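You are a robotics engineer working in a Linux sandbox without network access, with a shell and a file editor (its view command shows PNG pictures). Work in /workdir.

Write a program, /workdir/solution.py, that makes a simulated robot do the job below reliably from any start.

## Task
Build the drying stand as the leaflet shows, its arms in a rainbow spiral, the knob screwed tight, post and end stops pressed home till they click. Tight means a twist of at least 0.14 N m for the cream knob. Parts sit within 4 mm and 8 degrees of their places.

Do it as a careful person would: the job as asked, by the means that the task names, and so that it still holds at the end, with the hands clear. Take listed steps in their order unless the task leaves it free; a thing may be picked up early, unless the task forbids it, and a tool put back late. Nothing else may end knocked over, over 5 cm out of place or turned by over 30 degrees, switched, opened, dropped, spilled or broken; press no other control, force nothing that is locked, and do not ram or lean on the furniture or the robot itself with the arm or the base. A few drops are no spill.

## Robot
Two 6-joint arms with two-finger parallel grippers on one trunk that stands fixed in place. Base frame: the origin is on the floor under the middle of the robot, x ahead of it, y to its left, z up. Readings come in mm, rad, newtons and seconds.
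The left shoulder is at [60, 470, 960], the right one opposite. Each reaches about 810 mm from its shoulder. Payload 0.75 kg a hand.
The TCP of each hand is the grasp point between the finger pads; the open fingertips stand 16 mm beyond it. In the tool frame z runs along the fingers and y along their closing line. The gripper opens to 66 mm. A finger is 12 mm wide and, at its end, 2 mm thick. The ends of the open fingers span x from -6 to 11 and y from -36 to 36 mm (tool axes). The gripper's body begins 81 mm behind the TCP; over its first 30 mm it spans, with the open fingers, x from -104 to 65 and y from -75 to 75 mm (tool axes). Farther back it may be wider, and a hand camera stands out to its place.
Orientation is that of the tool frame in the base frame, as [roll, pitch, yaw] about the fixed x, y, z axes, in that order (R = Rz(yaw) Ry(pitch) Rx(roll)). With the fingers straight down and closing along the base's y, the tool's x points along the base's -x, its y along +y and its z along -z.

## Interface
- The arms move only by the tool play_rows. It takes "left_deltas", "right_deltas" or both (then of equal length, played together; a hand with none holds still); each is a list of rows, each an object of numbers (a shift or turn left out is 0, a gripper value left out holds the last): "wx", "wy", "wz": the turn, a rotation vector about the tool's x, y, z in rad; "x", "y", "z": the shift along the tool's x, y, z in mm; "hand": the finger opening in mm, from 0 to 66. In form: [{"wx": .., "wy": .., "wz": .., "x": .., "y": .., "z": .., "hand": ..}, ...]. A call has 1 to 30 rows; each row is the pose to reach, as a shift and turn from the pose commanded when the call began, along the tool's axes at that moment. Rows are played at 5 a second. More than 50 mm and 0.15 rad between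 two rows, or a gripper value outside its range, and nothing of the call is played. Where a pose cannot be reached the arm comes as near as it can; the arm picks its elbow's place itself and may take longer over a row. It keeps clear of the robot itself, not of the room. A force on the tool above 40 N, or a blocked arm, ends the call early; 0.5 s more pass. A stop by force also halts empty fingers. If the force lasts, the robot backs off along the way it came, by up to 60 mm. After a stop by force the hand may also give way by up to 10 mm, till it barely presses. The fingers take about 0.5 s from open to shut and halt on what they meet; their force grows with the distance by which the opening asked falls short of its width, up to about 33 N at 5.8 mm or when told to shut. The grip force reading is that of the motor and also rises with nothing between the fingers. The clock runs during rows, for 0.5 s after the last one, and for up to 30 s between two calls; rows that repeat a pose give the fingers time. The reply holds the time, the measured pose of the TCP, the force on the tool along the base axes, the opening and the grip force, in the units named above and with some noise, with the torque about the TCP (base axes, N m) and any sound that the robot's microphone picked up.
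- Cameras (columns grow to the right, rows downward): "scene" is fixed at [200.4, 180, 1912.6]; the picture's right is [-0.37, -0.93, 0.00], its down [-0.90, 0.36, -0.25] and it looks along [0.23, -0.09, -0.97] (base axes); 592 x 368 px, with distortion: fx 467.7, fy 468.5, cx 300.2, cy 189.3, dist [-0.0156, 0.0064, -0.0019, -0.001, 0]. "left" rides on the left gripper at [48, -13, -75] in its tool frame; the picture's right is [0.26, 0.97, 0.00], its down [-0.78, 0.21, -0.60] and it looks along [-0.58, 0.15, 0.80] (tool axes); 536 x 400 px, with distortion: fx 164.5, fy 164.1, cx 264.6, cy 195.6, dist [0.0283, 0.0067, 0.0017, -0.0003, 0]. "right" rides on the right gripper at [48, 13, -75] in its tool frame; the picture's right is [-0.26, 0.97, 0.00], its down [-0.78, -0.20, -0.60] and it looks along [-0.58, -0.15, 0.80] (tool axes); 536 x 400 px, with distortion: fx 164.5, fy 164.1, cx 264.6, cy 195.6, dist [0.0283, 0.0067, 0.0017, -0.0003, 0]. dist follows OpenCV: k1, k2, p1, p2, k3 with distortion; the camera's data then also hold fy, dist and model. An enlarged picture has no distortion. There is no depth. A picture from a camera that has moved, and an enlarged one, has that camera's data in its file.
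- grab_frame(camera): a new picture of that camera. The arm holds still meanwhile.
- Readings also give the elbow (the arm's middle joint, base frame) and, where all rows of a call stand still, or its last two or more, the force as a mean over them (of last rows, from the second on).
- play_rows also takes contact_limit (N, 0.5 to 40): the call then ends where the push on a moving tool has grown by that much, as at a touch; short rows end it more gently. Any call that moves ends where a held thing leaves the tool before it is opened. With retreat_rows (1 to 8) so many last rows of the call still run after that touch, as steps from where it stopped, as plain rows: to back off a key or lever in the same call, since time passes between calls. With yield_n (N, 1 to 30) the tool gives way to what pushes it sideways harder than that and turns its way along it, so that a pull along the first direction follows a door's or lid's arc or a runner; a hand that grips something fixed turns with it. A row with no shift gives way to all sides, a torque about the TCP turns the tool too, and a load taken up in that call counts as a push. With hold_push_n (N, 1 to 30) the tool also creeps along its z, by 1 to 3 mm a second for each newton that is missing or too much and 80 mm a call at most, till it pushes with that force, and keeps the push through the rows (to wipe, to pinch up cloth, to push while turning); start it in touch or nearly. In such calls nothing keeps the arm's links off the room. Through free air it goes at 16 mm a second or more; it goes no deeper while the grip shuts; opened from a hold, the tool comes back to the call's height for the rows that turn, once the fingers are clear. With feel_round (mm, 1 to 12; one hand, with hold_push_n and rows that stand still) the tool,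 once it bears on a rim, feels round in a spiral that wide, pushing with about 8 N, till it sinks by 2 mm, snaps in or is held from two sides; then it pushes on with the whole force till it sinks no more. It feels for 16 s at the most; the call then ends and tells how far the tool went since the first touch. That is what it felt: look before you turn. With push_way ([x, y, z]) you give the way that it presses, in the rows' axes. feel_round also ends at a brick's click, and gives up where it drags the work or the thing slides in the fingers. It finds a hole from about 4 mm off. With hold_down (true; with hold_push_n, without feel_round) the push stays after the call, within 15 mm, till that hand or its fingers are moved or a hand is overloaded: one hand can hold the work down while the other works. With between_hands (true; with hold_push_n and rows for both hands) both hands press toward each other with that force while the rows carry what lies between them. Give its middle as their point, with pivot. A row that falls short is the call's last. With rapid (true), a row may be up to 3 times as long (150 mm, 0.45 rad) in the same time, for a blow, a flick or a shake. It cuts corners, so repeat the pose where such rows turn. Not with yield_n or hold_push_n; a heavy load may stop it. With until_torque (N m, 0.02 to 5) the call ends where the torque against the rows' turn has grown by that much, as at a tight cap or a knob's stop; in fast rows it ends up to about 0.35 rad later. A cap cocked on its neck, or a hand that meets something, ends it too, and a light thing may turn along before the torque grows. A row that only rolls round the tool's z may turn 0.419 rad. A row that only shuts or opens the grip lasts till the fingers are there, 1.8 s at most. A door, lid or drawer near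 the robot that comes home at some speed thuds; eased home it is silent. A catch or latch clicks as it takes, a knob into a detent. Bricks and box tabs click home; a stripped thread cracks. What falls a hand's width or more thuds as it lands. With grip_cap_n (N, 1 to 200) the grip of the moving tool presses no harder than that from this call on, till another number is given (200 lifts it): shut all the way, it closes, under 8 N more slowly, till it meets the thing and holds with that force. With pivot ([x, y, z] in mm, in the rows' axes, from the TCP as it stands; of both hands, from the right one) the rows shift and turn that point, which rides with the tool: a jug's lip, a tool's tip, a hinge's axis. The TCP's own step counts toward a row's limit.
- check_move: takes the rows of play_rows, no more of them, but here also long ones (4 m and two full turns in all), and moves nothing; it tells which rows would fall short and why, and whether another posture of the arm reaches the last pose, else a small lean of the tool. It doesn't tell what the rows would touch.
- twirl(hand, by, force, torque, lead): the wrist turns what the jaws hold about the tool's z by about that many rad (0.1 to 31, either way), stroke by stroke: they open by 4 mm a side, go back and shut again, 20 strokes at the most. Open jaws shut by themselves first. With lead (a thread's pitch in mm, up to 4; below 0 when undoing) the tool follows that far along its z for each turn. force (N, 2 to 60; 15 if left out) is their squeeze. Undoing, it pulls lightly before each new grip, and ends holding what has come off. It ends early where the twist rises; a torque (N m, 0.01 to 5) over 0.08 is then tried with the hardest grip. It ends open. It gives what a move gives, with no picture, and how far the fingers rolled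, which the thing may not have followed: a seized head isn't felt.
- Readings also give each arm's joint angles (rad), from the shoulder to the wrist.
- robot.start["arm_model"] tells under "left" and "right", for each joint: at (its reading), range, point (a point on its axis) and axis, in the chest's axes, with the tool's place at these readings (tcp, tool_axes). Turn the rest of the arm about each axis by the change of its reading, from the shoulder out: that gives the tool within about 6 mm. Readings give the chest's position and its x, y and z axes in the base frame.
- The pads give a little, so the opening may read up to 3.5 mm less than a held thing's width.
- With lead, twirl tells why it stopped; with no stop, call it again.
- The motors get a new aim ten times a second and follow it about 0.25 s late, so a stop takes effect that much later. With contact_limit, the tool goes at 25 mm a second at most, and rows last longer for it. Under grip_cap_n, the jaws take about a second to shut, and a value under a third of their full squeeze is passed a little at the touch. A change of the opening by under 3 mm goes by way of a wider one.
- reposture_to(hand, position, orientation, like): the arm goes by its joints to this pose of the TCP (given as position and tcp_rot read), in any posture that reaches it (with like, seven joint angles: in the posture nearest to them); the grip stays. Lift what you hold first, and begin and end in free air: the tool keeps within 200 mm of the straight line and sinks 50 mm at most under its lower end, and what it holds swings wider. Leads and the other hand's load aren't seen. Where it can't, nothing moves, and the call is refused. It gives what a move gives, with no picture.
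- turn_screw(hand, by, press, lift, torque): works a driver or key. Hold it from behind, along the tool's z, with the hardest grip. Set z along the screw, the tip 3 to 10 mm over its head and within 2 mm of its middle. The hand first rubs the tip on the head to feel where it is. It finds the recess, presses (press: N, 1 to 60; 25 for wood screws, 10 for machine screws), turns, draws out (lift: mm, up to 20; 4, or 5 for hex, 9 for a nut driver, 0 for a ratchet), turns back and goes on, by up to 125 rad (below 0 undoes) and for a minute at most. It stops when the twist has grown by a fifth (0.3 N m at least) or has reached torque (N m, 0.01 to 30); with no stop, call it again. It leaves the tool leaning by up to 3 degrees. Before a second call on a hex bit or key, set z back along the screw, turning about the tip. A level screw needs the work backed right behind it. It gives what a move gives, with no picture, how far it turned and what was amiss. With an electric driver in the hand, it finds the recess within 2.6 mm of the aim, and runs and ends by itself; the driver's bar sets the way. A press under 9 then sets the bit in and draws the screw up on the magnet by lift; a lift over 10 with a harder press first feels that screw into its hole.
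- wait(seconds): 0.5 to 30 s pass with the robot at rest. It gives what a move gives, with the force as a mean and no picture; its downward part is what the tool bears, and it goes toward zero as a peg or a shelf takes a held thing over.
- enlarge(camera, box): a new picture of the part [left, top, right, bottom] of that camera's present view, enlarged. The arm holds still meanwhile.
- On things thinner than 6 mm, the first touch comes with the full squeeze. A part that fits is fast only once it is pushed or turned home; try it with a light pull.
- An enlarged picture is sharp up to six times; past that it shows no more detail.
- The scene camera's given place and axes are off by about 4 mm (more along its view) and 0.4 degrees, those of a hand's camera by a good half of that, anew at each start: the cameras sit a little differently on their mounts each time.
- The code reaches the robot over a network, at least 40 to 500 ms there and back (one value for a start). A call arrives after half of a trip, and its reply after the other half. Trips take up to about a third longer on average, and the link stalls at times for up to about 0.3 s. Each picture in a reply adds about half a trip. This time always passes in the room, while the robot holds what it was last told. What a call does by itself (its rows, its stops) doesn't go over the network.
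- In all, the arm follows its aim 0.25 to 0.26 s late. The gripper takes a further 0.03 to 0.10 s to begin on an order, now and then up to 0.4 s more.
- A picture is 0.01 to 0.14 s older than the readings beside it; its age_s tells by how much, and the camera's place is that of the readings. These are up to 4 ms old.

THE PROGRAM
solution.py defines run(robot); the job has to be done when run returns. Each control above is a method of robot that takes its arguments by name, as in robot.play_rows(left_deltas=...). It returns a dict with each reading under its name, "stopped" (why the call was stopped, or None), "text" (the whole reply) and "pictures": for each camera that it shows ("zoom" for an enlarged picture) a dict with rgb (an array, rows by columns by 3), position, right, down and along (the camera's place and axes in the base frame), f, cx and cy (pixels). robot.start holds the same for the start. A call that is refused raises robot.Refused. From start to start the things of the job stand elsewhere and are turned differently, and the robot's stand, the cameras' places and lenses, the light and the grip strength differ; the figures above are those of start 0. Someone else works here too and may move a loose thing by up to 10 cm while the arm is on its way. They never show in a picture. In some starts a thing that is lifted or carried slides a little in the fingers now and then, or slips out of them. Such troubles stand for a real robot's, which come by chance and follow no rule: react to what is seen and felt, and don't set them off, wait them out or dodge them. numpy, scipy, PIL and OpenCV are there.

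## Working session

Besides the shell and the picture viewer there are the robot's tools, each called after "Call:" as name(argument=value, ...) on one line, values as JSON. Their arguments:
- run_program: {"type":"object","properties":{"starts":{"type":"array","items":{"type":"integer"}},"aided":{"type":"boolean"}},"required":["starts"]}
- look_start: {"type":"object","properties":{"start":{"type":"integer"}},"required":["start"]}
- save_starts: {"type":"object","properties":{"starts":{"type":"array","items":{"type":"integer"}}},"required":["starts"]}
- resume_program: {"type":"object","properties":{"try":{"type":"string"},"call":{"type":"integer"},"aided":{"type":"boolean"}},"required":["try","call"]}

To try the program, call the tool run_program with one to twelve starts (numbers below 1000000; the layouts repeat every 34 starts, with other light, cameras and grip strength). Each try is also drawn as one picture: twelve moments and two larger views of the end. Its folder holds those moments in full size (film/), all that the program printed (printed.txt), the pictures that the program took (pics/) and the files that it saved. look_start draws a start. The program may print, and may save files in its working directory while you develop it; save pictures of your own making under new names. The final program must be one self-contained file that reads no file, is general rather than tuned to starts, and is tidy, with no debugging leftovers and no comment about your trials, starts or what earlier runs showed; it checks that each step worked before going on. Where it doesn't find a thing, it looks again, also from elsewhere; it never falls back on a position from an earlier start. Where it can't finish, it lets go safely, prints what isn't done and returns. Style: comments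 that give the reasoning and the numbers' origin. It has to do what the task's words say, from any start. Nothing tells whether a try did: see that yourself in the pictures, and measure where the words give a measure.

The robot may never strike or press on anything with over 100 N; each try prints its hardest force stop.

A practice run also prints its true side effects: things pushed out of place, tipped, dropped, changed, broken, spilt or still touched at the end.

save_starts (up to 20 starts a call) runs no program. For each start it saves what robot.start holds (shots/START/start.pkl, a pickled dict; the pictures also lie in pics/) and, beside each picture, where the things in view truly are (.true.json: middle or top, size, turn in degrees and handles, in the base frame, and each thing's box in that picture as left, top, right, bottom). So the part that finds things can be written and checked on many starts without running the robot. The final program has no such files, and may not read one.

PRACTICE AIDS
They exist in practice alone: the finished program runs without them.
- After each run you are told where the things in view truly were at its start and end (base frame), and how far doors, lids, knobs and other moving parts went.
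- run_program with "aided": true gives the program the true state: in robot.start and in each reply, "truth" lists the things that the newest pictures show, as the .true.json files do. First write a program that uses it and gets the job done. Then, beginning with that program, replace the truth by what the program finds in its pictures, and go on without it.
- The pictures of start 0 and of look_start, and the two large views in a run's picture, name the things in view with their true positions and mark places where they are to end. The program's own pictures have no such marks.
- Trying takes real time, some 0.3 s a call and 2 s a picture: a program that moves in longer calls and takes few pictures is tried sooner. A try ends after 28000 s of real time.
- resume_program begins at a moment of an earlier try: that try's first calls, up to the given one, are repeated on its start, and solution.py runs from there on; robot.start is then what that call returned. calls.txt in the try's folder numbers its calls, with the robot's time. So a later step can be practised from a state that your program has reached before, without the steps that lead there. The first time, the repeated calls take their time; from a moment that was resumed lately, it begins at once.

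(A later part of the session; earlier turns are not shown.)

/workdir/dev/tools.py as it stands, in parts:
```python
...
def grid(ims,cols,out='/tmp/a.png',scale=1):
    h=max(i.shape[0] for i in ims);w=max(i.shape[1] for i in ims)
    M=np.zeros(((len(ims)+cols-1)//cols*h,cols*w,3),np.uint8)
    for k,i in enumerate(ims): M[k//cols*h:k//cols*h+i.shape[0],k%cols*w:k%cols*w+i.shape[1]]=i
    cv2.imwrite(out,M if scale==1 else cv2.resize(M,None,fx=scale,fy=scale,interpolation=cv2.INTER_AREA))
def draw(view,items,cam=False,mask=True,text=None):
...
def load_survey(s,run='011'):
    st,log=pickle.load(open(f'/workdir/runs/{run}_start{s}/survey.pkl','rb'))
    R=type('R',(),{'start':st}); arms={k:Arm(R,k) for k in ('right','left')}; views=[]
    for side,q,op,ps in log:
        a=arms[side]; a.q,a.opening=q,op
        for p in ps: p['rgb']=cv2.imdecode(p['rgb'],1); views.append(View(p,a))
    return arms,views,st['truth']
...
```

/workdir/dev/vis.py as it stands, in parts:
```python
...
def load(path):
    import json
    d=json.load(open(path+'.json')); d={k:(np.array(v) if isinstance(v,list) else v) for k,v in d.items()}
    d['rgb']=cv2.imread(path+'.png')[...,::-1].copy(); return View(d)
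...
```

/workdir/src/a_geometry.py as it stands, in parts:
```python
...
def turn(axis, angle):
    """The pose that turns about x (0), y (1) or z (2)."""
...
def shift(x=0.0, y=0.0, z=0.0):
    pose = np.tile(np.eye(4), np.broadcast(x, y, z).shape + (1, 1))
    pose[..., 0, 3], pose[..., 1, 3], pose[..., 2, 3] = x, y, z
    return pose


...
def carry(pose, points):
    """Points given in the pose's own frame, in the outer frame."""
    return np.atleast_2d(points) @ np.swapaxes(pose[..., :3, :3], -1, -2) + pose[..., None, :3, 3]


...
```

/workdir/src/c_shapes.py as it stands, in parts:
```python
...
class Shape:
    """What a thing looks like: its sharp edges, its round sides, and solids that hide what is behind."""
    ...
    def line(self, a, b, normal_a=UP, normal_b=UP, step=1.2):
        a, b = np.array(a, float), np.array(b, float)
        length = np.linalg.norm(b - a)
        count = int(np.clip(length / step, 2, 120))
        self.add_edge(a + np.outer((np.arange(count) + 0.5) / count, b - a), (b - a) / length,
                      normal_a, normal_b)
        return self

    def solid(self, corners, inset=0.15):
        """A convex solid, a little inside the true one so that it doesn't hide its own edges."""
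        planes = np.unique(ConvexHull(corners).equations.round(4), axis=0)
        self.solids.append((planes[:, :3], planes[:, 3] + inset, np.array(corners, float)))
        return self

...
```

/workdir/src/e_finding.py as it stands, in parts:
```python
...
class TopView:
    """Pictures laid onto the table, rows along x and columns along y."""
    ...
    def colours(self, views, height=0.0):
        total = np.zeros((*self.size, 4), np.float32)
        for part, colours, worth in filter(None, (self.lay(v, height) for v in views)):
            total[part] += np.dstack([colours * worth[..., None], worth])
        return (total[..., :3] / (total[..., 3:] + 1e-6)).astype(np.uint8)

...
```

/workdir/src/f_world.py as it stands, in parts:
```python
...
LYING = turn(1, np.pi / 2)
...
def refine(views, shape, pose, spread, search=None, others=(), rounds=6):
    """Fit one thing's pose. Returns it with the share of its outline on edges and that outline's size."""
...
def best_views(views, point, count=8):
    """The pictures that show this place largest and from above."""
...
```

```bash
cd /workdir; cat src/e_finding.py src/f_world.py
```

```text
from d_views import *

# ------------------------------------------------------- finding the parts
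# The leaflet's order of the arms, bottom first, with their hues in degrees.
HUES = {"red": 0, "orange": 27, "yellow": 50, "green": 135, "blue": 210, "purple": 270}
CELL = 1.5  # mm a pixel in top views
WHOLE_TABLE = np.array([[150.0, -850.0], [850.0, 700.0]])


class TopView:
    """Pictures laid onto the table, rows along x and columns along y."""

    def __init__(self, region, floor=lambda x, y: MAT_TOP + 0 * x):
        self.corner = np.array(region[0], float)
        self.size = (np.ceil((np.array(region[1]) - self.corner) / CELL / 4) * 4).astype(int)
        # Projected at every fourth cell, and filled in between.
        self.x, self.y = np.meshgrid(*[c + CELL * (np.arange(0, n, 4) + 1.5) for c, n in zip(self.corner, self.size)],
                                     indexing="ij")
        self.floor = floor(self.x, self.y)

    def lay(self, view, height):
        """The part of the map that the view shows, its colours at that height, and their worth."""
        camera = view.pose()
        near = carry(inv(camera), np.stack([self.x, self.y, self.floor + height], -1))
        pixels = view.pixels(near)
        steep = (camera[2, 3] - self.floor - height) / np.linalg.norm(near, axis=-1)
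        coarse = near[..., 2] / view.focal[0] / np.maximum(steep, 0.05)  # mm a pixel
        worth = view.within(pixels, 0) * (near[..., 2] > 20) * (steep > 0.4) * steep ** 2 / (1 + (coarse / 1.5) ** 4)
        rows, columns = np.nonzero(worth > 0.01)
        if len(rows) < 20:
            return None
        part = np.s_[rows.min():rows.max() + 1, columns.min():columns.max() + 1]
        pixels, worth = (cv2.resize(a[part].astype(np.float32), None, fx=4, fy=4) for a in (pixels, worth))
        sigma = float(np.clip(np.round(0.8 * CELL / np.median(coarse[rows, columns])) / 2, 0.5, 4))
        colours = cv2.remap(view.blurred(sigma), pixels, None, cv2.INTER_LINEAR)
        worth *= cv2.erode(cv2.remap(view.open_area, pixels, None, cv2.INTER_NEAREST), np.ones((3, 3))) > 0
        return tuple(slice(4 * s.start, 4 * s.stop) for s in part), colours, worth

    def colours(self, views, height=0.0):
        total = np.zeros((*self.size, 4), np.float32)
        for part, colours, worth in filter(None, (self.lay(v, height) for v in views)):
            total[part] += np.dstack([colours * worth[..., None], worth])
        return (total[..., :3] / (total[..., 3:] + 1e-6)).astype(np.uint8)

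    def edges(self, views, height):
        """Edges that all pictures show at this height, as vectors of twice their direction."""
        total = np.zeros((*self.size, 3), np.float32)
        for part, colours, worth in filter(None, (self.lay(v, height) for v in views)):
            along_x, along_y = (cv2.Sobel(colours, cv2.CV_32F, *d, scale=1 / 8) for d in ((0, 1), (1, 0)))
            xx, yy, xy = ((a * b) @ np.ones(3, np.float32)
                          for a, b in ((along_x, along_x), (along_y, along_y), (along_x, along_y)))
            gain = worth / (xx + yy + 8 ** 2)
            total[part] += np.dstack([(xx - yy) * gain, 2 * xy * gain, worth])
        return total[..., :2] / (total[..., 2:] + 0.02)

    def matches(self, edges, shape, rest, height, headings, count):
        """The best places and headings for the shape's outline from above, lying as rest says."""
        points, tangents = shape.outline(inv(rest)[:3, :3] @ [0, 0, 1e4])
        points, tangents = carry(rest, points), tangents @ rest[:3, :3].T
        keep = (np.abs(points[:, 2] - height) < 7.5) & (np.abs(tangents[:, 2]) < 0.5)
        points, directions = points[keep], np.arctan2(tangents[keep, 1], tangents[keep, 0]) + np.pi / 2
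        middle = np.r_[(points.min(0) + points.max(0))[:2] / 2, 0]
        half = int(np.linalg.norm((points - middle)[:, :2], axis=1).max() / CELL) + 2
        best, angles = np.full(self.size, -1.0, np.float32), np.zeros(self.size)
        for angle in headings:
            cells = np.round(carry(turn(2, angle), points - middle)[:, :2] / CELL).astype(int) + half
            cells, first = np.unique(cells, axis=0, return_index=True)
            score = 0
            for k, wave in enumerate((np.cos, np.sin)):
                kernel = np.zeros((2 * half + 1,) * 2, np.float32)
                kernel[tuple(cells.T)] = wave(2 * (directions[first] + angle)) / len(cells)
                score = score + cv2.filter2D(edges[..., k], -1, kernel, borderType=cv2.BORDER_CONSTANT)
            angles[score > best] = angle
            best = np.maximum(best, score)
        found = []
        for _ in range(count):
            cell = np.unravel_index(best.argmax(), best.shape)
            found.append((best[cell], shift(*(self.corner + CELL * np.array(cell))) @ turn(2, angles[cell])
                          @ shift(*-middle) @ rest))
            cv2.circle(best, (int(cell[1]), int(cell[0])), 8, -1, -1)
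        return found


def hue_and_depth(colours):
    hue, saturation, value = cv2.split(cv2.cvtColor(colours, cv2.COLOR_RGB2HSV))
    return hue * 2.0, saturation / 255, value


def align_roughly(arms, views):
    """First estimate of the arms' errors: a spot on the table must lie alike in all pictures."""
    top, sift, height = TopView(WHOLE_TABLE), cv2.SIFT_create(300, contrastThreshold=0.02), 8.0
    spots, looks, source = [], [], []
    for k, view in enumerate(views):
        laid = top.lay(view, height)
        if laid:
            part, colours, worth = laid
            inner = cv2.erode((worth > 0.02).astype(np.uint8), np.ones((7, 7)), borderValue=0)
            keys, descriptors = sift.detectAndCompute(colours.max(2), inner)
            for key, descriptor in zip(keys, [] if descriptors is None else descriptors):
                cell = np.array(key.pt[::-1]) + [part[0].start, part[1].start]
                spots.append([*(top.corner + CELL * cell), MAT_TOP + height, key.size, key.angle])
                looks.append(descriptor / np.linalg.norm(descriptor))
                source.append(k)
    spots, looks, source = np.array(spots), np.array(looks), np.array(source)
    # The readings are off by up to 6 degrees, which is some 40 mm on the table for either picture.
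    likeness = looks @ looks.T * ((cdist(spots[:, :2], spots[:, :2]) < 80) & (source[:, None] < source))
    one, two = np.nonzero(likeness > 0.85)
    alike = ((np.abs(np.log(spots[one, 3] / spots[two, 3])) < 0.3) & (np.abs(wrap(spots[one, 4] - spots[two, 4], 360)) < 20)
             & (cdist(*[[v.q for v in views]] * 2)[source[one], source[two]] > 0.1))
    one, two = one[alike], two[alike]
    if len(one) < 40:
        raise Trouble("the pictures have too little in common")
    model = joint_model(arms, views, [np.eye(4)])
    spread = np.tile(ERROR_SPREAD, len(arms))
    near = carry(model(np.r_[0 * spread, 0, 0, 0])[source, 0], spots[:, None, :3])

    def misses(x):
        cameras = inv(model(np.r_[x * spread, 0, 0, 0])[:, 0])[source]
        eyes, points = cameras[:, :3, 3], carry(cameras, near)[:, 0]
        places = eyes + (points - eyes) * (MAT_TOP + height - eyes[:, 2:]) / (points - eyes)[:, 2:]
        return (places[one] - places[two])[:, :2]

    x = np.zeros(len(spread))
    for tolerance in (40, 30, 20, 14, 10, 7, 5, 4, 3, 3):
        off = misses(x)
        slopes = np.stack([(misses(x + e) - off) / 1e-3 for e in np.eye(len(x)) * 1e-3], -1)
        weights = 1 / (1 + (off ** 2).sum(1) / tolerance ** 2) ** 2 / (3 + tolerance) ** 2
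        x -= np.linalg.solve(np.eye(len(x)) + np.einsum("p,pui,puj->ij", weights, slopes, slopes),
                             x + np.einsum("p,pui,pu->i", weights, slopes, off))
    model(np.r_[x * spread, 0, 0, 0], adopt=True)
    return len(one), (np.linalg.norm(off, axis=1) < 4).sum()


def joint_model(arms, views, poses):
    """The model for fitting each arm's errors together with a shift and turn of each flat-lying thing."""
    count = len(arms) * len(ERROR_SPREAD)
    owner = np.array([arms.index(view.arm) for view in views])
    q, poses = np.array([view.q for view in views]), np.array(poses)

    def model(x, adopt=False):
        errors, moves = x[:count].reshape(len(arms), -1), x[count:].reshape(-1, 3).T
        moved = turn(2, moves[2]) @ poses
        moved[:, :3, 3] = poses[:, :3, 3] + np.c_[moves[0], moves[1], 0 * moves[0]]
        cameras = np.zeros((len(views), 4, 4))
        for k, arm in enumerate(arms):
            cameras[owner == k] = arm.tool(q[owner == k], errors[k]) @ arm.lens(errors[k])
            if adopt:
                arm.errors = errors[k]
        return moved if adopt else inv(cameras)[:, None] @ moved
    return model


def align_finely(arms, views, shapes, poses, slack):
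    """Fit the arms' errors and the poses of flat-lying things to all edges in all pictures."""
    model = joint_model(arms, views, poses)
    spread = np.r_[np.tile(ERROR_SPREAD, len(arms)), np.tile([10, 10, 0.1], len(poses))]
    search = slack * np.r_[np.tile(ERROR_SPREAD, len(arms)) / 12, np.tile([1, 1, 0.01], len(poses))]
    x, _, shares, _ = fit(views, shapes, model, spread, search,
                          start=np.r_[np.ravel([arm.errors for arm in arms]), np.zeros(3 * len(poses))])
    return model(x, adopt=True), shares
from e_finding import *

# ------------------------------------------------------ what lies where
FLAT, FLIPPED = np.eye(4), turn(0, np.pi)
LYING = turn(1, np.pi / 2)
# The ways a part may lie: its pose over the floor, the height of its clearest outline from
# above, and the headings to try (degrees: step and range). The first way is the usual one.
RESTS = {
    "foot": [(FLAT, 10, 1, 1)],
    "dish": [(FLAT, 20, 1, 1), (shift(z=18) @ FLIPPED, 14, 1, 1)],
    "arm": [(FLAT, 14, 3, 360), (shift(z=19) @ FLIPPED, 20, 3, 360), (shift(z=13) @ turn(0, np.pi / 2), 20, 3, 360)],
    "post": [(shift(z=19) @ LYING, 20, 2, 360), (shift(z=7) @ LYING, 10, 2, 360)],
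    "sleeve": [(FLAT, 60, 1, 1), (shift(z=13) @ LYING, 14, 6, 180)],
    "collar": [(FLAT, 10, 1, 1)],
    "knob": [(FLAT, 20, 1, 1), (shift(z=17) @ LYING, 14, 10, 360)],
    "stop": [(FLAT, 20, 1, 1), (shift(z=9.5) @ LYING, 10, 10, 360)],
}
SURE = 0.5  # share of a part's outline that must lie on edges


class Part:
    def __init__(self, name, kind):
        self.name, self.kind, self.shape = name, kind, SHAPES[kind]
        self.pose, self.state = None, "lost"  # or "loose", "held", "fitted"

    @property
    def middle(self):
        return carry(self.pose, self.shape.middle)[0]


def about(point, six):
    """A small motion, given along the outer axes, that turns about the point."""
    return shift(*point) @ twist(six) @ shift(*-point)


def refine(views, shape, pose, spread, search=None, others=(), rounds=6):
    """Fit one thing's pose. Returns it with the share of its outline on edges and that outline's size."""
    cameras = inv(np.array([view.pose() for view in views]))[:, None]
    middle = carry(pose, shape.middle)[0]
    x, _, shares, counts = fit(views, [shape] + [s for s, _ in others],
                               lambda x: cameras @ [about(middle, x) @ pose, *[p for _, p in others]],
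                               np.array(spread, float), search, rounds, wanted=1)
    return about(middle, x) @ pose, shares[0], counts[0]


def best_views(views, point, count=8):
    """The pictures that show this place largest and from above."""
    def worth(view):
        camera = view.pose()
        near = carry(inv(camera), point)[0]
        pixel = view.pixels(near)
        if near[2] < 20 or not view.within(pixel, 10) or not view.open_area[int(pixel[1]), int(pixel[0])]:
            return 0
        return view.focal[0] * (camera[2, 3] - point[2]) / np.dot(near, near)
    return sorted([v for v in views if worth(v) > 0], key=worth)[-count:]


class World:
    """The mat and the parts, as last seen."""

    def __init__(self):
        kinds = {"foot": "foot", "dish": "dish", **dict.fromkeys(HUES, "arm"), "post": "post", "sleeve": "sleeve",
                 "knob": "knob", "collar": "collar", **{f"stop {k + 1}": "stop" for k in range(6)}}
        self.parts = {name: Part(name, kind) for name, kind in kinds.items()}
        self.mat = None

    def inside_mat(self, x, y):
        """How far a place is within the mat's edge; below zero outside."""
        back = inv(self.mat)
        return np.minimum(*[MAT_SIZE[k] / 2 - np.abs(back[k, 0] * x + back[k, 1] * y + back[k, 3]) for k in (0, 1)])

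    def floor(self, x, y):
        if self.mat is None:
            return MAT_TOP + 0 * x
        return np.where(self.inside_mat(x, y) > 0, MAT_TOP, TABLE_TOP)

    def others(self, part, around=None):
        return [(p.shape, p.pose) for p in self.parts.values() if p is not part and p.state in ("loose", "fitted")
                and (around is None or np.linalg.norm(p.middle - around) < 200)]

    def taken(self, shape, pose):
        """Would a thing there share room with a part that is known already?"""
        for other, place in self.others(None):
            if np.linalg.norm(carry(place, other.middle) - carry(pose, shape.middle)) < other.radius + shape.radius:
                a, b = (carry(p, s.edges[::3, :3]) for s, p in ((shape, pose), (other, place)))
                if np.mean(cdist(a[:, :2], b[:, :2]).min(1) < 5) > 0.3:
                    return True
        return False

    def candidates(self, kind, views, top, maps, count, ways):
        """Poses in which a part of this kind is seen, as (share, pose), the surest first."""
        shape, found = SHAPES[kind], []
        for rest, height, step, span in RESTS[kind][ways]:
            if height not in maps:
                maps[height] = top.edges(views, height)
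            tried = 0
            for score, pose in top.matches(maps[height], shape, rest, height, np.arange(0, span, step) * DEG, 40):
                pose = shift(z=self.floor(*carry(pose, shape.middle)[0, :2])) @ pose
                middle = carry(pose, shape.middle)[0]
                near = best_views(views, middle)
                if score < 0.15 or tried >= 2 * count + 3:
                    break
                if near and not self.taken(shape, pose):
                    tried += 1
                    tip = 3 / shape.radius
                    pose, share, seen = refine(near, shape, pose, [5, 5, 4, 2 * tip, 2 * tip, 0.1],
                                               [2, 2, 2, tip, tip, 0.02], self.others(None, middle), rounds=5)
                    found.append((share * (seen >= 20), pose))
        return sorted(found, key=lambda f: -f[0])

    def search(self, views, kinds=RESTS, region=WHOLE_TABLE):
        """Look for the lost parts of these kinds: big ones first, and the usual way of lying first."""
        top, maps = TopView(region, self.floor), {}
        for ways in (slice(0, 1), slice(1, None)):
            for kind in kinds:
                lost = [p for p in self.parts.values() if p.kind == kind and p.state == "lost"]
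                for share, pose in self.candidates(kind, views, top, maps, len(lost), ways) if lost else ():
                    if lost and share > SURE and not self.taken(SHAPES[kind], pose):
                        part = self.parts[colour_of(views, pose)] if kind == "arm" else lost[0]
                        if part in lost:
                            lost.remove(part)
                            part.pose, part.state, part.share = pose, "loose", share
                    elif DEBUG: DEBUG.append((kind, round(share, 2), pose[:2, 3].round()))

    def find_mat(self, views):
        top = TopView(WHOLE_TABLE)
        self.mat = shift(z=MAT_TOP) @ top.matches(top.edges(views, 0), SHAPES["mat"], FLAT, 0,
                                                  np.arange(-12, 12.1, 0.5) * DEG, 1)[0][1]
        self.mat = refine(views, SHAPES["mat"], self.mat, [8, 8, 0.01, 1e-5, 1e-5, 0.02], [3, 3, 0, 0, 0, 0.005])[0]

    def calibrate(self, arms, views, slack):
        """Fit the arms' errors to the parts that lie flat, well within the mat or well off it."""
        flat = [p for p in self.parts.values() if p.state == "loose" and lean(p.pose) < 6 * DEG]
        if self.mat is not None:
            flat = [p for p in flat if np.ptp(self.floor(*carry(p.pose, p.shape.edges[:, :3])[:, :2].T)) == 0]
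        poses = [shift(*p.pose[:2, 3], self.floor(*p.middle[:2])) @ turn(2, heading(p.pose)) for p in flat]
        poses, shares = align_finely(arms, views, [p.shape for p in flat], poses, slack)
        for part, pose in zip(flat, poses):
            part.pose = pose
        return shares


def colour_of(views, pose):
    """The colour of the arm that lies there, from the hues along its bar."""
    points = carry(pose, [(x, 0, 8) for x in range(20, 105, 5)])
    colours = []
    for view in best_views(views, points[len(points) // 2]):
        pixels = view.pixels(carry(inv(view.pose()), points))
        columns, rows = pixels[view.within(pixels)].round().astype(int).T
        colours.append(view.rgb[rows, columns][view.open_area[rows, columns] > 0])
    hue, saturation, _ = hue_and_depth(np.concatenate(colours)[None])
    mean = np.angle(np.sum(saturation * np.exp(1j * hue * DEG)), deg=True)
    if DEBUG: DEBUG.append(('hue', round(mean)))
    return min(HUES, key=lambda name: abs(wrap(mean - HUES[name], 360)))


DEBUG = []
```

```bash
cd /workdir; cat solution.py; cat dev/tools.py dev/t15.py dev/t17.py
```

```text
import sys,pickle
sys.path.insert(0,'/workdir/src')
from b_arm import *
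LOOKOUTS=[(380,-560,940,0,15,0),(520,-520,900,70,15,-40),(560,-300,910,20,20,-120),(420,-300,880,-40,20,-30),(400,-200,1030,30,10,0),(300,-240,950,70,15,70),(460,-130,900,-10,25,70),(520,-80,880,50,35,0),(320,-40,900,100,15,20)]
def post(side,k):
    x,y,z,b,t,r=LOOKOUTS[k if side=='right' else -1-k]; s=1 if side=='right' else -1
    return shift(x,y*s,z)@pointing(b*s*DEG,t*DEG,r*s*DEG)
def run(robot):
    arms=[Arm(robot,s) for s in ('right','left')]; log=[]
    for a in arms: a.reposture(a.solve(post(a.side,0)))
    for k in range(len(LOOKOUTS)):
        if k:
            goal=[a.rest(a.solve(post(a.side,k))) for a in arms]
            n=max(len(between(a.aim,g)) for a,g in zip(arms,goal))
            r=robot.play_rows(**{a.side+'_deltas':a.rows(np.linspace(a.aim,g,n+1)[1:]) for a,g in zip(arms,goal)})
            for a,g in zip(arms,goal): a.played(r,g)
        r=robot.wait(seconds=.5)
        for a in arms:
            a.read(r); print(k,a.side,np.round((a.rest(a.q)-a.aim)*1000),r['stopped'])
            ps=[robot.grab_frame(camera=a.side)['pictures'][a.side]]+[robot.enlarge(camera=a.side,box=b)['pictures']['zoom'] for b in ([28,0,284,191],[252,0,508,191])]
            for p in ps: p['rgb']=cv2.imencode('.png',p['rgb'])[1]
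            log.append((a.side,a.q,a.opening,ps))
    pickle.dump((robot.start,log),open('survey.pkl','wb'))
import sys,pickle,json,glob,time
sys.path.insert(0,'/workdir/src')
from d_views import *
np.set_printoptions(precision=2,suppress=True,linewidth=190)
def grid(ims,cols,out='/tmp/a.png',scale=1):
    h=max(i.shape[0] for i in ims);w=max(i.shape[1] for i in ims)
    M=np.zeros(((len(ims)+cols-1)//cols*h,cols*w,3),np.uint8)
    for k,i in enumerate(ims): M[k//cols*h:k//cols*h+i.shape[0],k%cols*w:k%cols*w+i.shape[1]]=i
    cv2.imwrite(out,M if scale==1 else cv2.resize(M,None,fx=scale,fy=scale,interpolation=cv2.INTER_AREA))
def draw(view,items,cam=False,mask=True,text=None):
    im=view.rgb[...,::-1].copy(); C=np.eye(4) if cam else inv(view.pose())
    shapes=[s for s,_ in items]; poses=[C@p for _,p in items]
    for i,(s,p) in enumerate(zip(shapes,poses)):
        P,_=view.sighted(s,p,in_the_way(shapes,poses,i),gap=5)
        for u in view.pixels(carry(p,P)) if len(P) else []: cv2.circle(im,tuple(np.round(u*8).astype(int)),5,(255,0,255),-1,cv2.LINE_AA,3)
    if mask: cv2.drawContours(im,cv2.findContours(view.open_area,cv2.RETR_LIST,cv2.CHAIN_APPROX_SIMPLE)[0],-1,(0,120,0),1)
    if text: cv2.putText(im,text,(5,390),0,.5,(0,255,255),1,cv2.LINE_AA)
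    return im
def load_survey(s,run='011'):
    st,log=pickle.load(open(f'/workdir/runs/{run}_start{s}/survey.pkl','rb'))
    R=type('R',(),{'start':st}); arms={k:Arm(R,k) for k in ('right','left')}; views=[]
    for side,q,op,ps in log:
        a=arms[side]; a.q,a.opening=q,op
        for p in ps: p['rgb']=cv2.imdecode(p['rgb'],1); views.append(View(p,a))
    return arms,views,st['truth']
STARTS=(0,1,2,3,5,8,11,14,17,19)
from tools import *
from e_finding import *
ims=[]
for s in (STARTS if len(sys.argv)<2 else map(int,sys.argv[1:])):
    arms,views,truth=load_survey(s); A=list(arms.values()); t=time.time()
    n=align_roughly(A,views); print(s,n,round(time.time()-t,1),*[a.errors[:6]/DEG for a in A])
    pickle.dump([a.errors for a in A],open(f'/tmp/cal{s}.pkl','wb'))
    top=TopView(WHOLE_TABLE); ims.append(top.colours(views,10)[::-1,::-1,::-1][40:440,60:])
grid(ims,3,scale=.62)
from tools import *
from f_world import *
import f_world
for s in (STARTS if len(sys.argv)<2 else map(int,sys.argv[1:])):
    arms,views,truth=load_survey(s); A=list(arms.values()); t=time.time()
    for a,e in zip(A,pickle.load(open(f'/tmp/cal{s}.pkl','rb'))): a.errors=e
    W=World(); DEBUG[:]=[0]
    f_world.SURE=.3; W.search(views,['foot','dish','arm']); t1=time.time()
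    sh0=[round(p.share,2) for p in W.parts.values() if p.state=='loose']
    sh=W.calibrate(A,views,2.); sh=W.calibrate(A,views,.7); t2=time.time()
    W.find_mat(views); f_world.SURE=.5
    for p in W.parts.values(): p.state='lost'
    DEBUG[:]=[0]; W.search(views); t3=time.time()
    sh2=W.calibrate(A,views,.4)
    print(s,np.diff([t,t1,t2,t3,time.time()]).round(),np.array(sh0),sh,'mat',W.mat[:2,3].round(),round(heading(W.mat)/DEG,1))
    T=np.array([t['centre'] for t in truth])
    print('   ',' '.join(f"{p.name[:3]}:"+(f"{p.share*100:.0f}/{np.linalg.norm(T-p.middle,axis=1).min():.0f}"+(f"/L{lean(p.pose)/DEG:.0f}" if lean(p.pose)>.05 else '') if p.state=='loose' else 'LOST') for p in W.parts.values()))
    print('    hue',sorted(d[1] for d in DEBUG[1:] if d[0]=='hue'),'rejected',[(d[0],float(d[1]),*d[2].astype(int).tolist()) for d in DEBUG[1:] if d[0]!='hue' and d[1]>.38 and d[0] not in('post','arm','foot','dish')])
    pickle.dump(([a.errors for a in A],W.mat,{n:p.pose for n,p in W.parts.items() if p.state=='loose'}),open(f'/tmp/world{s}.pkl','wb'))
```

View /workdir/start0/pics/000_scene.png

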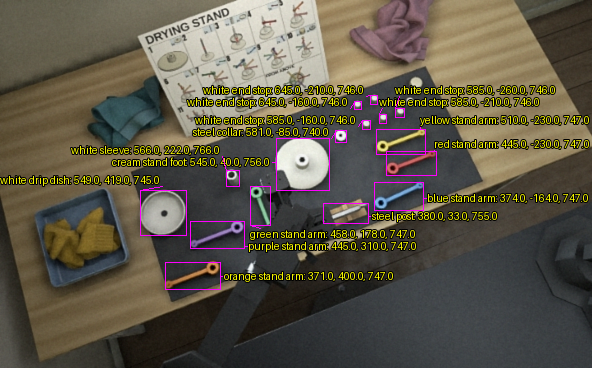

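```bash
cd /workdir; ls shots pics runs | head -80; python3 -c "
import json,glob
f=sorted(glob.glob('shots/0/pics/*scene.true.json'))
print(f)
d=json.load(open(f[0]))
print(json.dumps(d)[:3500])
"; cat runs/011_start0/calls.txt | head -8; ls runs/011_start0
```

```text
pics:

runs:
002_start0
003_start0
004_start0
005_start0
006_start0
007_start0
008_start1
008_start2
009_start0
010_start0
011_start0
011_start1
011_start11
011_start14
011_start17
011_start19
011_start2
011_start3
011_start5
011_start8

shots:
0
1
10
11
12
13
14
15
16
17
18
19
2
3
4
5
6
7
8
9
['shots/0/pics/000_scene.true.json']
{"time_s": 0.0, "things": [{"name": "cream stand foot", "centre": [545.0, 40.0, 756.0], "size": [140.0, 140.0, 40.0], "yaw": -90.0, "tilt": 0, "foot_top_z": [736.0, 776.0], "box": [276, 138, 329, 190]}, {"name": "white drip dish", "centre": [549.0, 419.0, 745.0], "size": [114.0, 114.0, 18.0], "yaw": 91.0, "tilt": 0, "foot_top_z": [736.0, 754.0], "box": [140, 190, 186, 235]}, {"name": "white sleeve", "centre": [566.0, 222.0, 766.0], "size": [26.0, 26.0, 60.0], "yaw": -96.0, "tilt": 0, "foot_top_z": [736.0, 796.0], "box": [226, 170, 239, 186]}, {"name": "red stand arm", "centre": [445.0, -230.0, 747.0], "size": [138.0, 32.0, 22.0], "yaw": -90.0, "tilt": 0, "foot_top_z": [736.0, 758.0], "box": [386, 151, 436, 175]}, {"name": "orange stand arm", "centre": [371.0, 400.0, 747.0], "size": [138.0, 32.0, 22.0], "yaw": 90.0, "tilt": 0, "foot_top_z": [736.0, 758.0], "box": [165, 262, 220, 289]}, {"name": "yellow stand arm", "centre": [510.0, -230.0, 747.0], "size": [138.0, 32.0, 22.0], "yaw": -90.0, "tilt": 0, "foot_top_z": [736.0, 758.0], "box": [376, 129, 425, 154]}, {"name": "green stand arm", "centre": [458.0, 178.0, 747.0], "size": [138.0, 32.0, 22.0], "yaw": -179.0, "tilt": 0, "foot_top_z":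 [736.0, 758.0], "box": [250, 186, 270, 225]}, {"name": "blue stand arm", "centre": [374.0, -164.0, 747.0], "size": [138.0, 32.0, 22.0], "yaw": -86.0, "tilt": 0, "foot_top_z": [736.0, 758.0], "box": [374, 182, 423, 210]}, {"name": "purple stand arm", "centre": [445.0, 310.0, 747.0], "size": [138.0, 32.0, 22.0], "yaw": 90.0, "tilt": 0, "foot_top_z": [736.0, 758.0], "box": [190, 221, 244, 248]}, {"name": "steel collar", "centre": [581.0, -85.0, 740.0], "size": [30.0, 30.0, 9.0], "yaw": -52.0, "tilt": 0, "foot_top_z": [736.0, 745.0], "box": [335, 130, 346, 142]}, {"name": "steel post", "centre": [380.0, 33.0, 755.0], "size": [14.0, 16.0, 214.0], "yaw": 176.0, "tilt": 90, "foot_top_z": [748.0, 762.0], "box": [323, 203, 368, 223]}, {"name": "white end stop", "centre": [585.0, -160.0, 746.0], "size": [19.0, 19.0, 20.0], "yaw": -90.0, "tilt": 0, "foot_top_z": [736.0, 756.0], "box": [362, 120, 370, 129]}, {"name": "white end stop", "centre": [585.0, -210.0, 746.0], "size": [19.0, 19.0, 20.0], "yaw": -90.0, "tilt": 0, "foot_top_z": [736.0, 756.0], "box": [379, 114, 386, 123]}, {"name": "white end stop", "centre": [585.0, -260.0, 746.0], "size": [19.0, 19.0, 20.0], "yaw": -90.0, "tilt": 0, "foot_top_z": [736.0, 756.0], "box": [395, 108, 404, 117]}, {"name": "white end stop", "centre": [645.0, -160.0, 746.0], "size": [19.0, 19.0, 20.0], "yaw": -90.0, "tilt": 0, "foot_top_z": [736.0, 756.0], "box": [354, 101, 361, 109]}, {"name": "white end stop", "centre": [645.0, -210.0, 746.0], "size": [19.0, 19.0, 20.0], "yaw": -90.0, "tilt": 0, "foot_top_z": [736.0, 756.0], "box": [370, 95, 377, 104]}]}
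1 1.3 s reposture_to
2 3.2 s reposture_to
3 4.2 s wait
4 4.3 s grab_frame
5 4.4 s enlarge
6 4.5 s enlarge
7 4.7 s grab_frame
8 4.8 s enlarge
calls.txt
film
film.png
pics
printed.txt
solution.py
survey.pkl
```

```bash
cd /workdir/dev; ls /tmp/*.pkl | head -30; cat > t18.py <<'E'
from tools import *
from f_world import *
ims=[]
for s in (0,3,14):
    arms,views,truth=load_survey(s); A=list(arms.values())
    errs,mat,poses=pickle.load(open(f'/tmp/world{s}.pkl','rb'))
    for a,e in zip(A,errs): a.errors=e
    c=np.array([t['centre'] for t in truth if 'post' in t['name']][0])
    bv=best_views(views,c,6)
    for v in bv[-3:]: ims.append(v.rgb[...,::-1])
grid(ims,3)
E
python3 t18.py; python3 -c "
import json
for s in range(20):
    d=json.load(open(f'/workdir/shots/{s}/pics/000_scene.true.json'))['things']
    print(s,*[(t['name'].split()[-1],t['centre'],t['yaw']) for t in d if t['name'].split()[-1] in('foot','post','dish')])
"
```

```text
/tmp/cal0.pkl
/tmp/cal1.pkl
/tmp/cal11.pkl
/tmp/cal14.pkl
/tmp/cal17.pkl
/tmp/cal19.pkl
/tmp/cal2.pkl
/tmp/cal3.pkl
/tmp/cal5.pkl
/tmp/cal8.pkl
/tmp/world0.pkl
/tmp/world1.pkl
/tmp/world11.pkl
/tmp/world14.pkl
/tmp/world17.pkl
/tmp/world19.pkl
/tmp/world2.pkl
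/tmp/world3.pkl
/tmp/world5.pkl
/tmp/world8.pkl
0 ('foot', [545.0, 40.0, 756.0], -90.0) ('dish', [549.0, 419.0, 745.0], 91.0) ('post', [380.0, 33.0, 755.0], 176.0)
1 ('foot', [578.0, 44.0, 756.0], 28.0) ('dish', [654.0, 415.0, 745.0], 119.0) ('post', [380.0, 33.0, 755.0], 177.0)
2 ('foot', [423.0, 65.0, 756.0], 1.0) ('dish', [515.0, 425.0, 745.0], -90.0) ('post', [280.0, 83.0, 755.0], 176.0)
3 ('foot', [522.0, 18.0, 756.0], 149.0) ('dish', [605.0, 404.0, 745.0], -2.0) ('post', [380.0, -17.0, 755.0], 177.0)
4 ('foot', [463.0, 156.0, 756.0], -169.0) ('dish', [531.0, 332.0, 745.0], -105.0) ('post', [280.0, 83.0, 755.0], 177.0)
5 ('foot', [475.0, 58.0, 756.0], 138.0) ('dish', [583.0, 420.0, 745.0], -113.0) ('post', [330.0, 33.0, 755.0], 177.0)
6 ('foot', [526.0, 80.0, 756.0], 105.0) ('dish', [582.0, 406.0, 745.0], -84.0) ('post', [280.0, 83.0, 755.0], 177.0)
7 ('foot', [538.0, 177.0, 756.0], -93.0) ('dish', [576.0, 441.0, 745.0], 157.0) ('post', [280.0, 83.0, 755.0], 177.0)
8 ('foot', [419.0, 133.0, 756.0], -66.0) ('dish', [507.0, 477.0, 745.0], -82.0) ('post', [280.0, 83.0, 755.0], 177.0)
9 ('foot', [551.0, 118.0, 756.0], 177.0) ('dish', [622.0, 430.0, 745.0], -22.0) ('post', [330.0, 83.0, 755.0], 177.0)
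10 ('foot', [476.0, 69.0, 756.0], -59.0) ('dish', [480.0, 464.0, 745.0], -106.0) ('post', [280.0, 83.0, 755.0], 176.0)
11 ('foot', [498.0, 4.0, 756.0], -178.0) ('dish', [600.0, 226.0, 745.0], 2.0) ('post', [330.0, -17.0, 755.0], 176.0)
12 ('foot', [537.0, 4.0, 756.0], 161.0) ('dish', [601.0, 433.0, 745.0], -63.0) ('post', [330.0, 83.0, 755.0], 176.0)
13 ('foot', [490.0, -66.0, 756.0], -86.0) ('dish', [645.0, 328.0, 745.0], 41.0) ('post', [380.0, -67.0, 755.0], 176.0)
14 ('foot', [571.0, -98.0, 756.0], 49.0) ('dish', [557.0, 187.0, 745.0], 179.0) ('post', [330.0, -67.0, 755.0], 176.0)
15 ('foot', [519.0, -93.0, 756.0], 19.0) ('dish', [625.0, 291.0, 745.0], -161.0) ('post', [330.0, -17.0, 755.0], 176.0)
16 ('foot', [570.0, 66.0, 756.0], -32.0) ('dish', [572.0, 347.0, 745.0], 158.0) ('post', [330.0, -17.0, 755.0], 177.0)
17 ('foot', [540.0, -44.0, 756.0], 19.0) ('dish', [630.0, 341.0, 745.0], -69.0) ('post', [330.0, -17.0, 755.0], 176.0)
18 ('foot', [570.0, 157.0, 756.0], 170.0) ('dish', [650.0, 487.0, 745.0], 10.0) ('post', [380.0, 83.0, 755.0], 177.0)
19 ('foot', [503.0, 17.0, 756.0], -173.0) ('dish', [651.0, 436.0, 745.0], -48.0) ('post', [380.0, 33.0, 755.0], 176.0)
```

View /tmp/a.png

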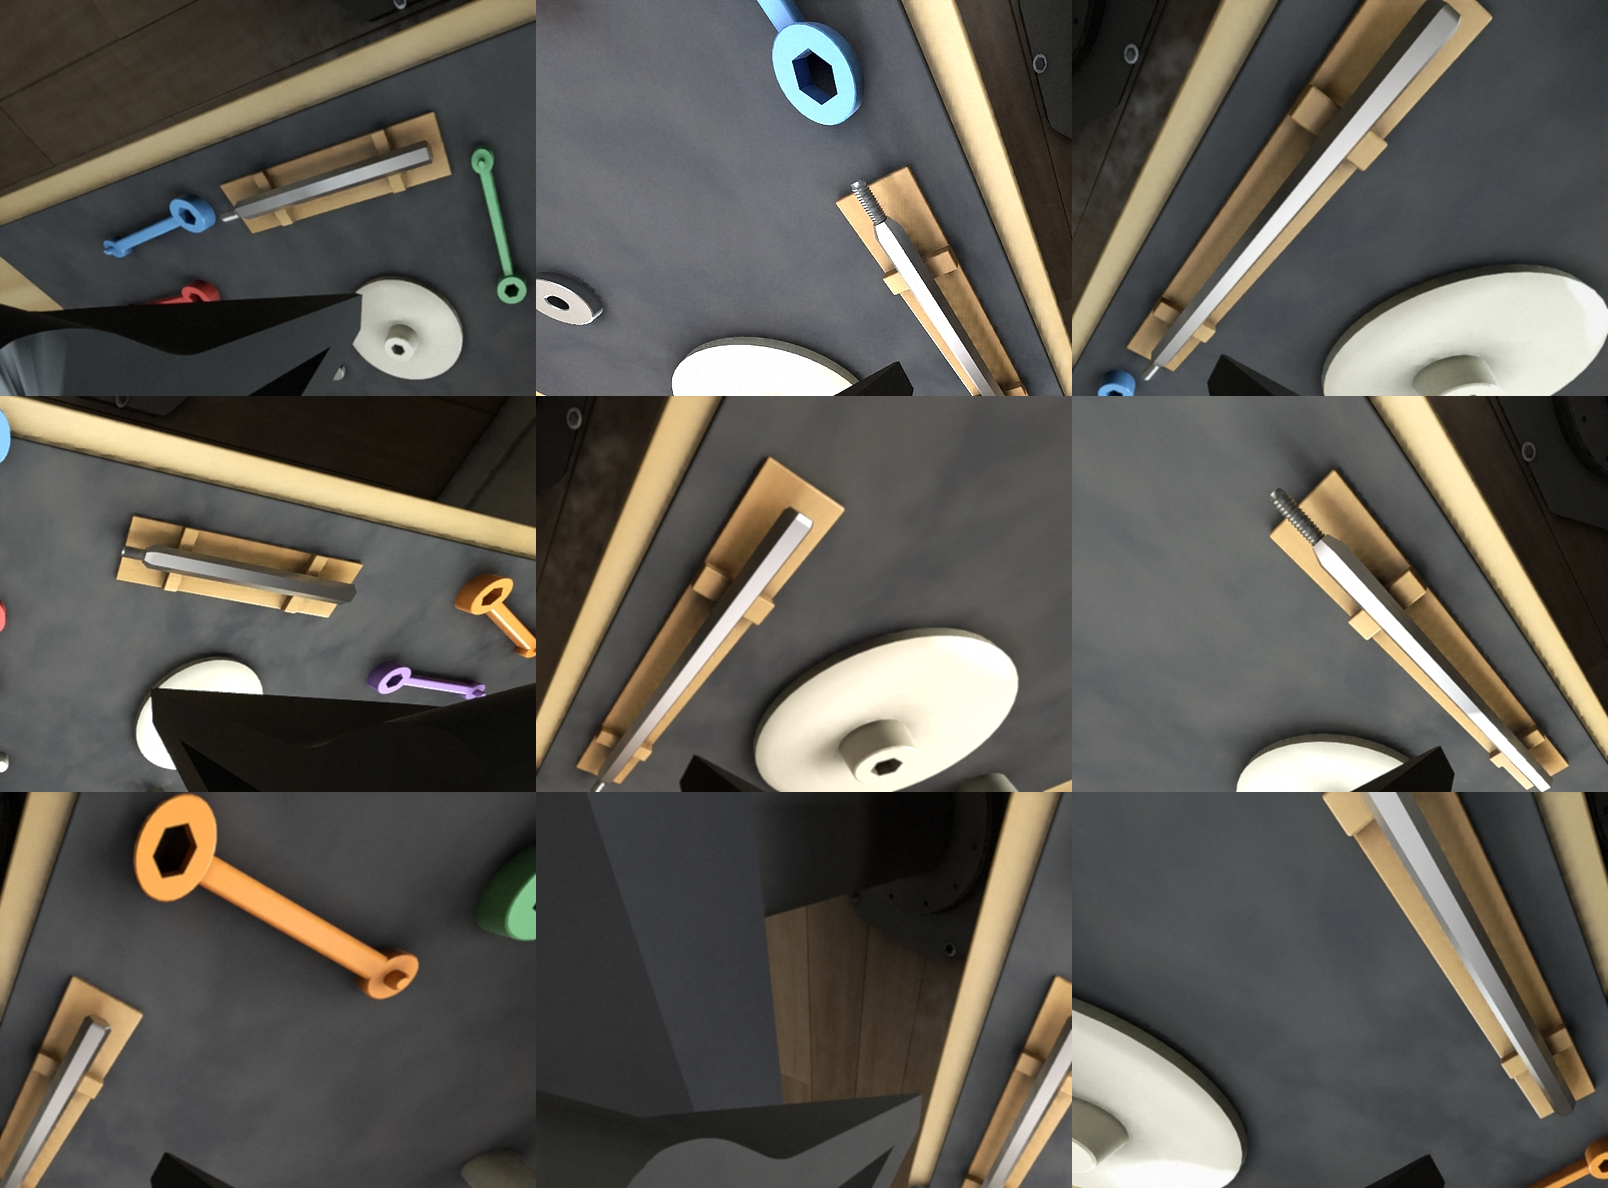

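```bash
cd /workdir/dev; cat > t19.py <<'E'
from tools import *
from f_world import *
from scipy.optimize import minimize
def plate(l,w,h):
    s=Shape()
    c=np.array([(-1,-1),(1,-1),(1,1),(-1,1)])*[l/2,w/2]
    for a,b in zip(c,np.roll(c,1,0)):
        n=np.r_[(a+b)/np.linalg.norm(a+b),0]
        s.line([*a,h],[*b,h],n,UP,step=2); s.line([*a,0],[*b,0],n,-UP,step=2)
    return s.solid(box((-l/2,-w/2,0),(l/2,w/2,h)))
ims=[]
for s in (0,3,14,8):
    arms,views,truth=load_survey(s); A=list(arms.values())
    errs,mat,poses=pickle.load(open(f'/tmp/world{s}.pkl','rb'))
    for a,e in zip(A,errs): a.errors=e
    c=np.array([t['centre'] for t in truth if 'post' in t['name']][0]); f=np.array([t['centre'] for t in truth if 'foot' in t['name']][0])
    c[:2]+=poses['foot'][:2,3]-f[:2]
    bv=best_views(views,c,10)
    P=shift(*c)@turn(2,-np.pi/2)@LYING@shift(z=-107)
    P,sh,n=refine(bv,SHAPES['post'],P,[6,6,4,.03,.1,.03],[3,3,1,.01,.01,.01]); P,sh,n=refine(bv,SHAPES['post'],P,[6,6,4,.03,.1,.03],[1,1,1,.01,.01,.01])
    print(s,sh,n,carry(P,[0,0,107])-c,P[:3,0],P[:3,2])
    C0=shift(*carry(P,[0,0,107])[0,:2],736)@turn(2,np.pi/2)
    best=[]
    for l in (206,210,214,218):
      for w in (40,44,48):
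        for h in (3,5):
            C,sh,n=refine(bv,plate(l,w,h),C0,[6,8,.01,1e-5,1e-5,.03],[2,4,0,0,0,.01],[(SHAPES['post'],P)])
            best.append((round(sh,2),l,w,h,C))
    best.sort(key=lambda b:-b[0]); print([b[:4] for b in best[:5]],(inv(best[0][4])@P)[:3,3],(inv(best[0][4])@P)[:3,2])
    top=TopView([c[:2]-[50,130],c[:2]+[50,130]])
    for v in bv[-2:]: ims.append(draw(v,[(SHAPES['post'],P),(plate(*best[0][1:4]),best[0][4])]))
grid(ims[:6],3)
E
python3 t19.py
```

```text
0 0.8065549835867892 2783 [[-0.03  0.52 -0.16]] [ 0.01 -0.   -1.  ] [-0. -1.  0.]
[(np.float64(0.8), 214, 44, 3), (np.float64(0.79), 218, 44, 3), (np.float64(0.78), 206, 44, 3), (np.float64(0.78), 210, 44, 3), (np.float64(0.72), 214, 44, 5)] [100.6    0.36  18.82] [-1.  0.  0.]
3 0.7732404869605881 2834 [[-0.46  1.72 -0.51]] [-0.01 -0.   -1.  ] [-0.01 -1.    0.  ]
[(np.float64(0.78), 214, 44, 3), (np.float64(0.78), 218, 44, 3), (np.float64(0.75), 206, 44, 3), (np.float64(0.75), 210, 44, 3), (np.float64(0.71), 214, 44, 5)] [100.23   0.57  18.47] [-1. -0.  0.]
14 0.763412444832405 3006 [[-0.01 -1.06 -0.51]] [ 0.02  0.   -1.  ] [ 0. -1. -0.]
[(np.float64(0.81), 214, 44, 3), (np.float64(0.8), 218, 44, 3), (np.float64(0.79), 210, 44, 3), (np.float64(0.76), 206, 44, 3), (np.float64(0.74), 214, 44, 5)] [99.64  0.38 18.55] [-1.  0. -0.]
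8 0.7894928975931933 2579 [[ 0.04  0.38 -0.47]] [ 0.01  0.   -1.  ] [-0. -1. -0.]
[(np.float64(0.83), 214, 44, 3), (np.float64(0.81), 206, 44, 3), (np.float64(0.81), 210, 44, 3), (np.float64(0.81), 218, 44, 3), (np.float64(0.74), 214, 44, 5)] [100.79   0.42  18.6 ] [-1. -0. -0.]
```

View /tmp/a.png

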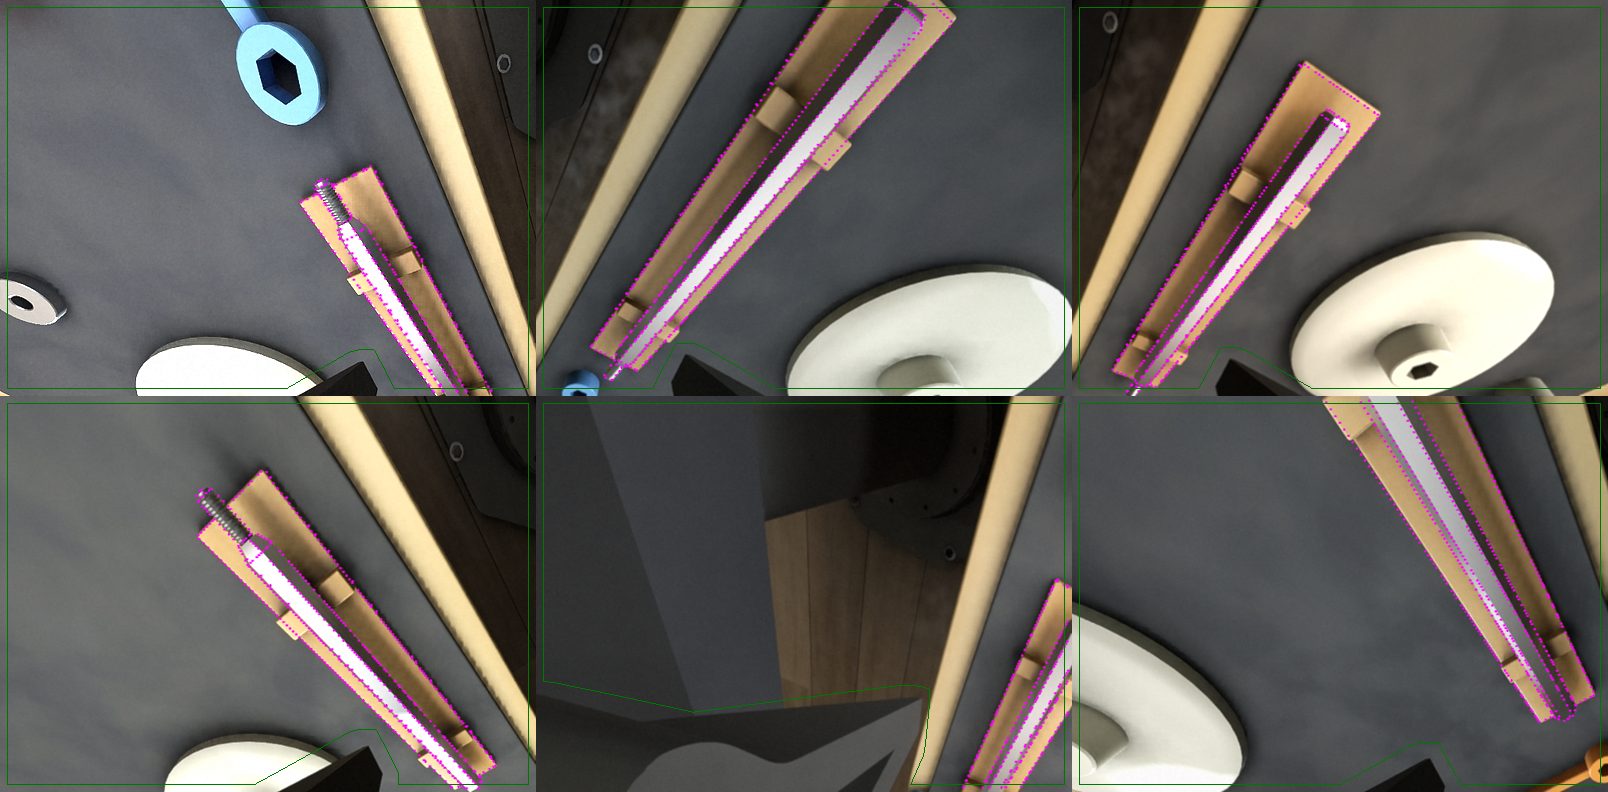

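```bash
cd /workdir/dev; cat > t20.py <<'E'
from tools import *
import e_finding
from f_world import *
ims=[];im2=[]
for s in (0,1,2,3,5,8,11,14,17,19):
    arms,views,truth=load_survey(s); A=list(arms.values())
    errs,mat,poses=pickle.load(open(f'/tmp/world{s}.pkl','rb'))
    for a,e in zip(A,errs): a.errors=e
    if s==0:
        c=np.array([t['centre'] for t in truth if 'post' in t['name']][0]); f=np.array([t['centre'] for t in truth if 'foot' in t['name']][0])
        c[:2]+=poses['foot'][:2,3]-f[:2]+[0,7]
        e_finding.CELL=.25
        for h in (3,18,24):
            top=TopView([c[:2]-[30,125],c[:2]+[30,125]]); im=top.colours(best_views(views,c,10),h)[...,::-1].copy()
            for k in range(0,1000,40): im[:8 if (k-500+20)%200 else 20,k+20]=(0,255,0)
            im2.append(im)
        e_finding.CELL=1.5
    m=mat[:2,3]
    top=TopView([m-[260,800],m+[420,620]]); im=top.colours(views,-6)[::-1,::-1,::-1].copy()
    for x in (180,230,280): im[int((420-x)/1.5),::6]=(0,255,0)
    ims.append(im)
grid(ims[:8],2,scale=.8); grid(im2,1,'/tmp/b.png')
E
python3 t20.py
```

```text
(no output)
```

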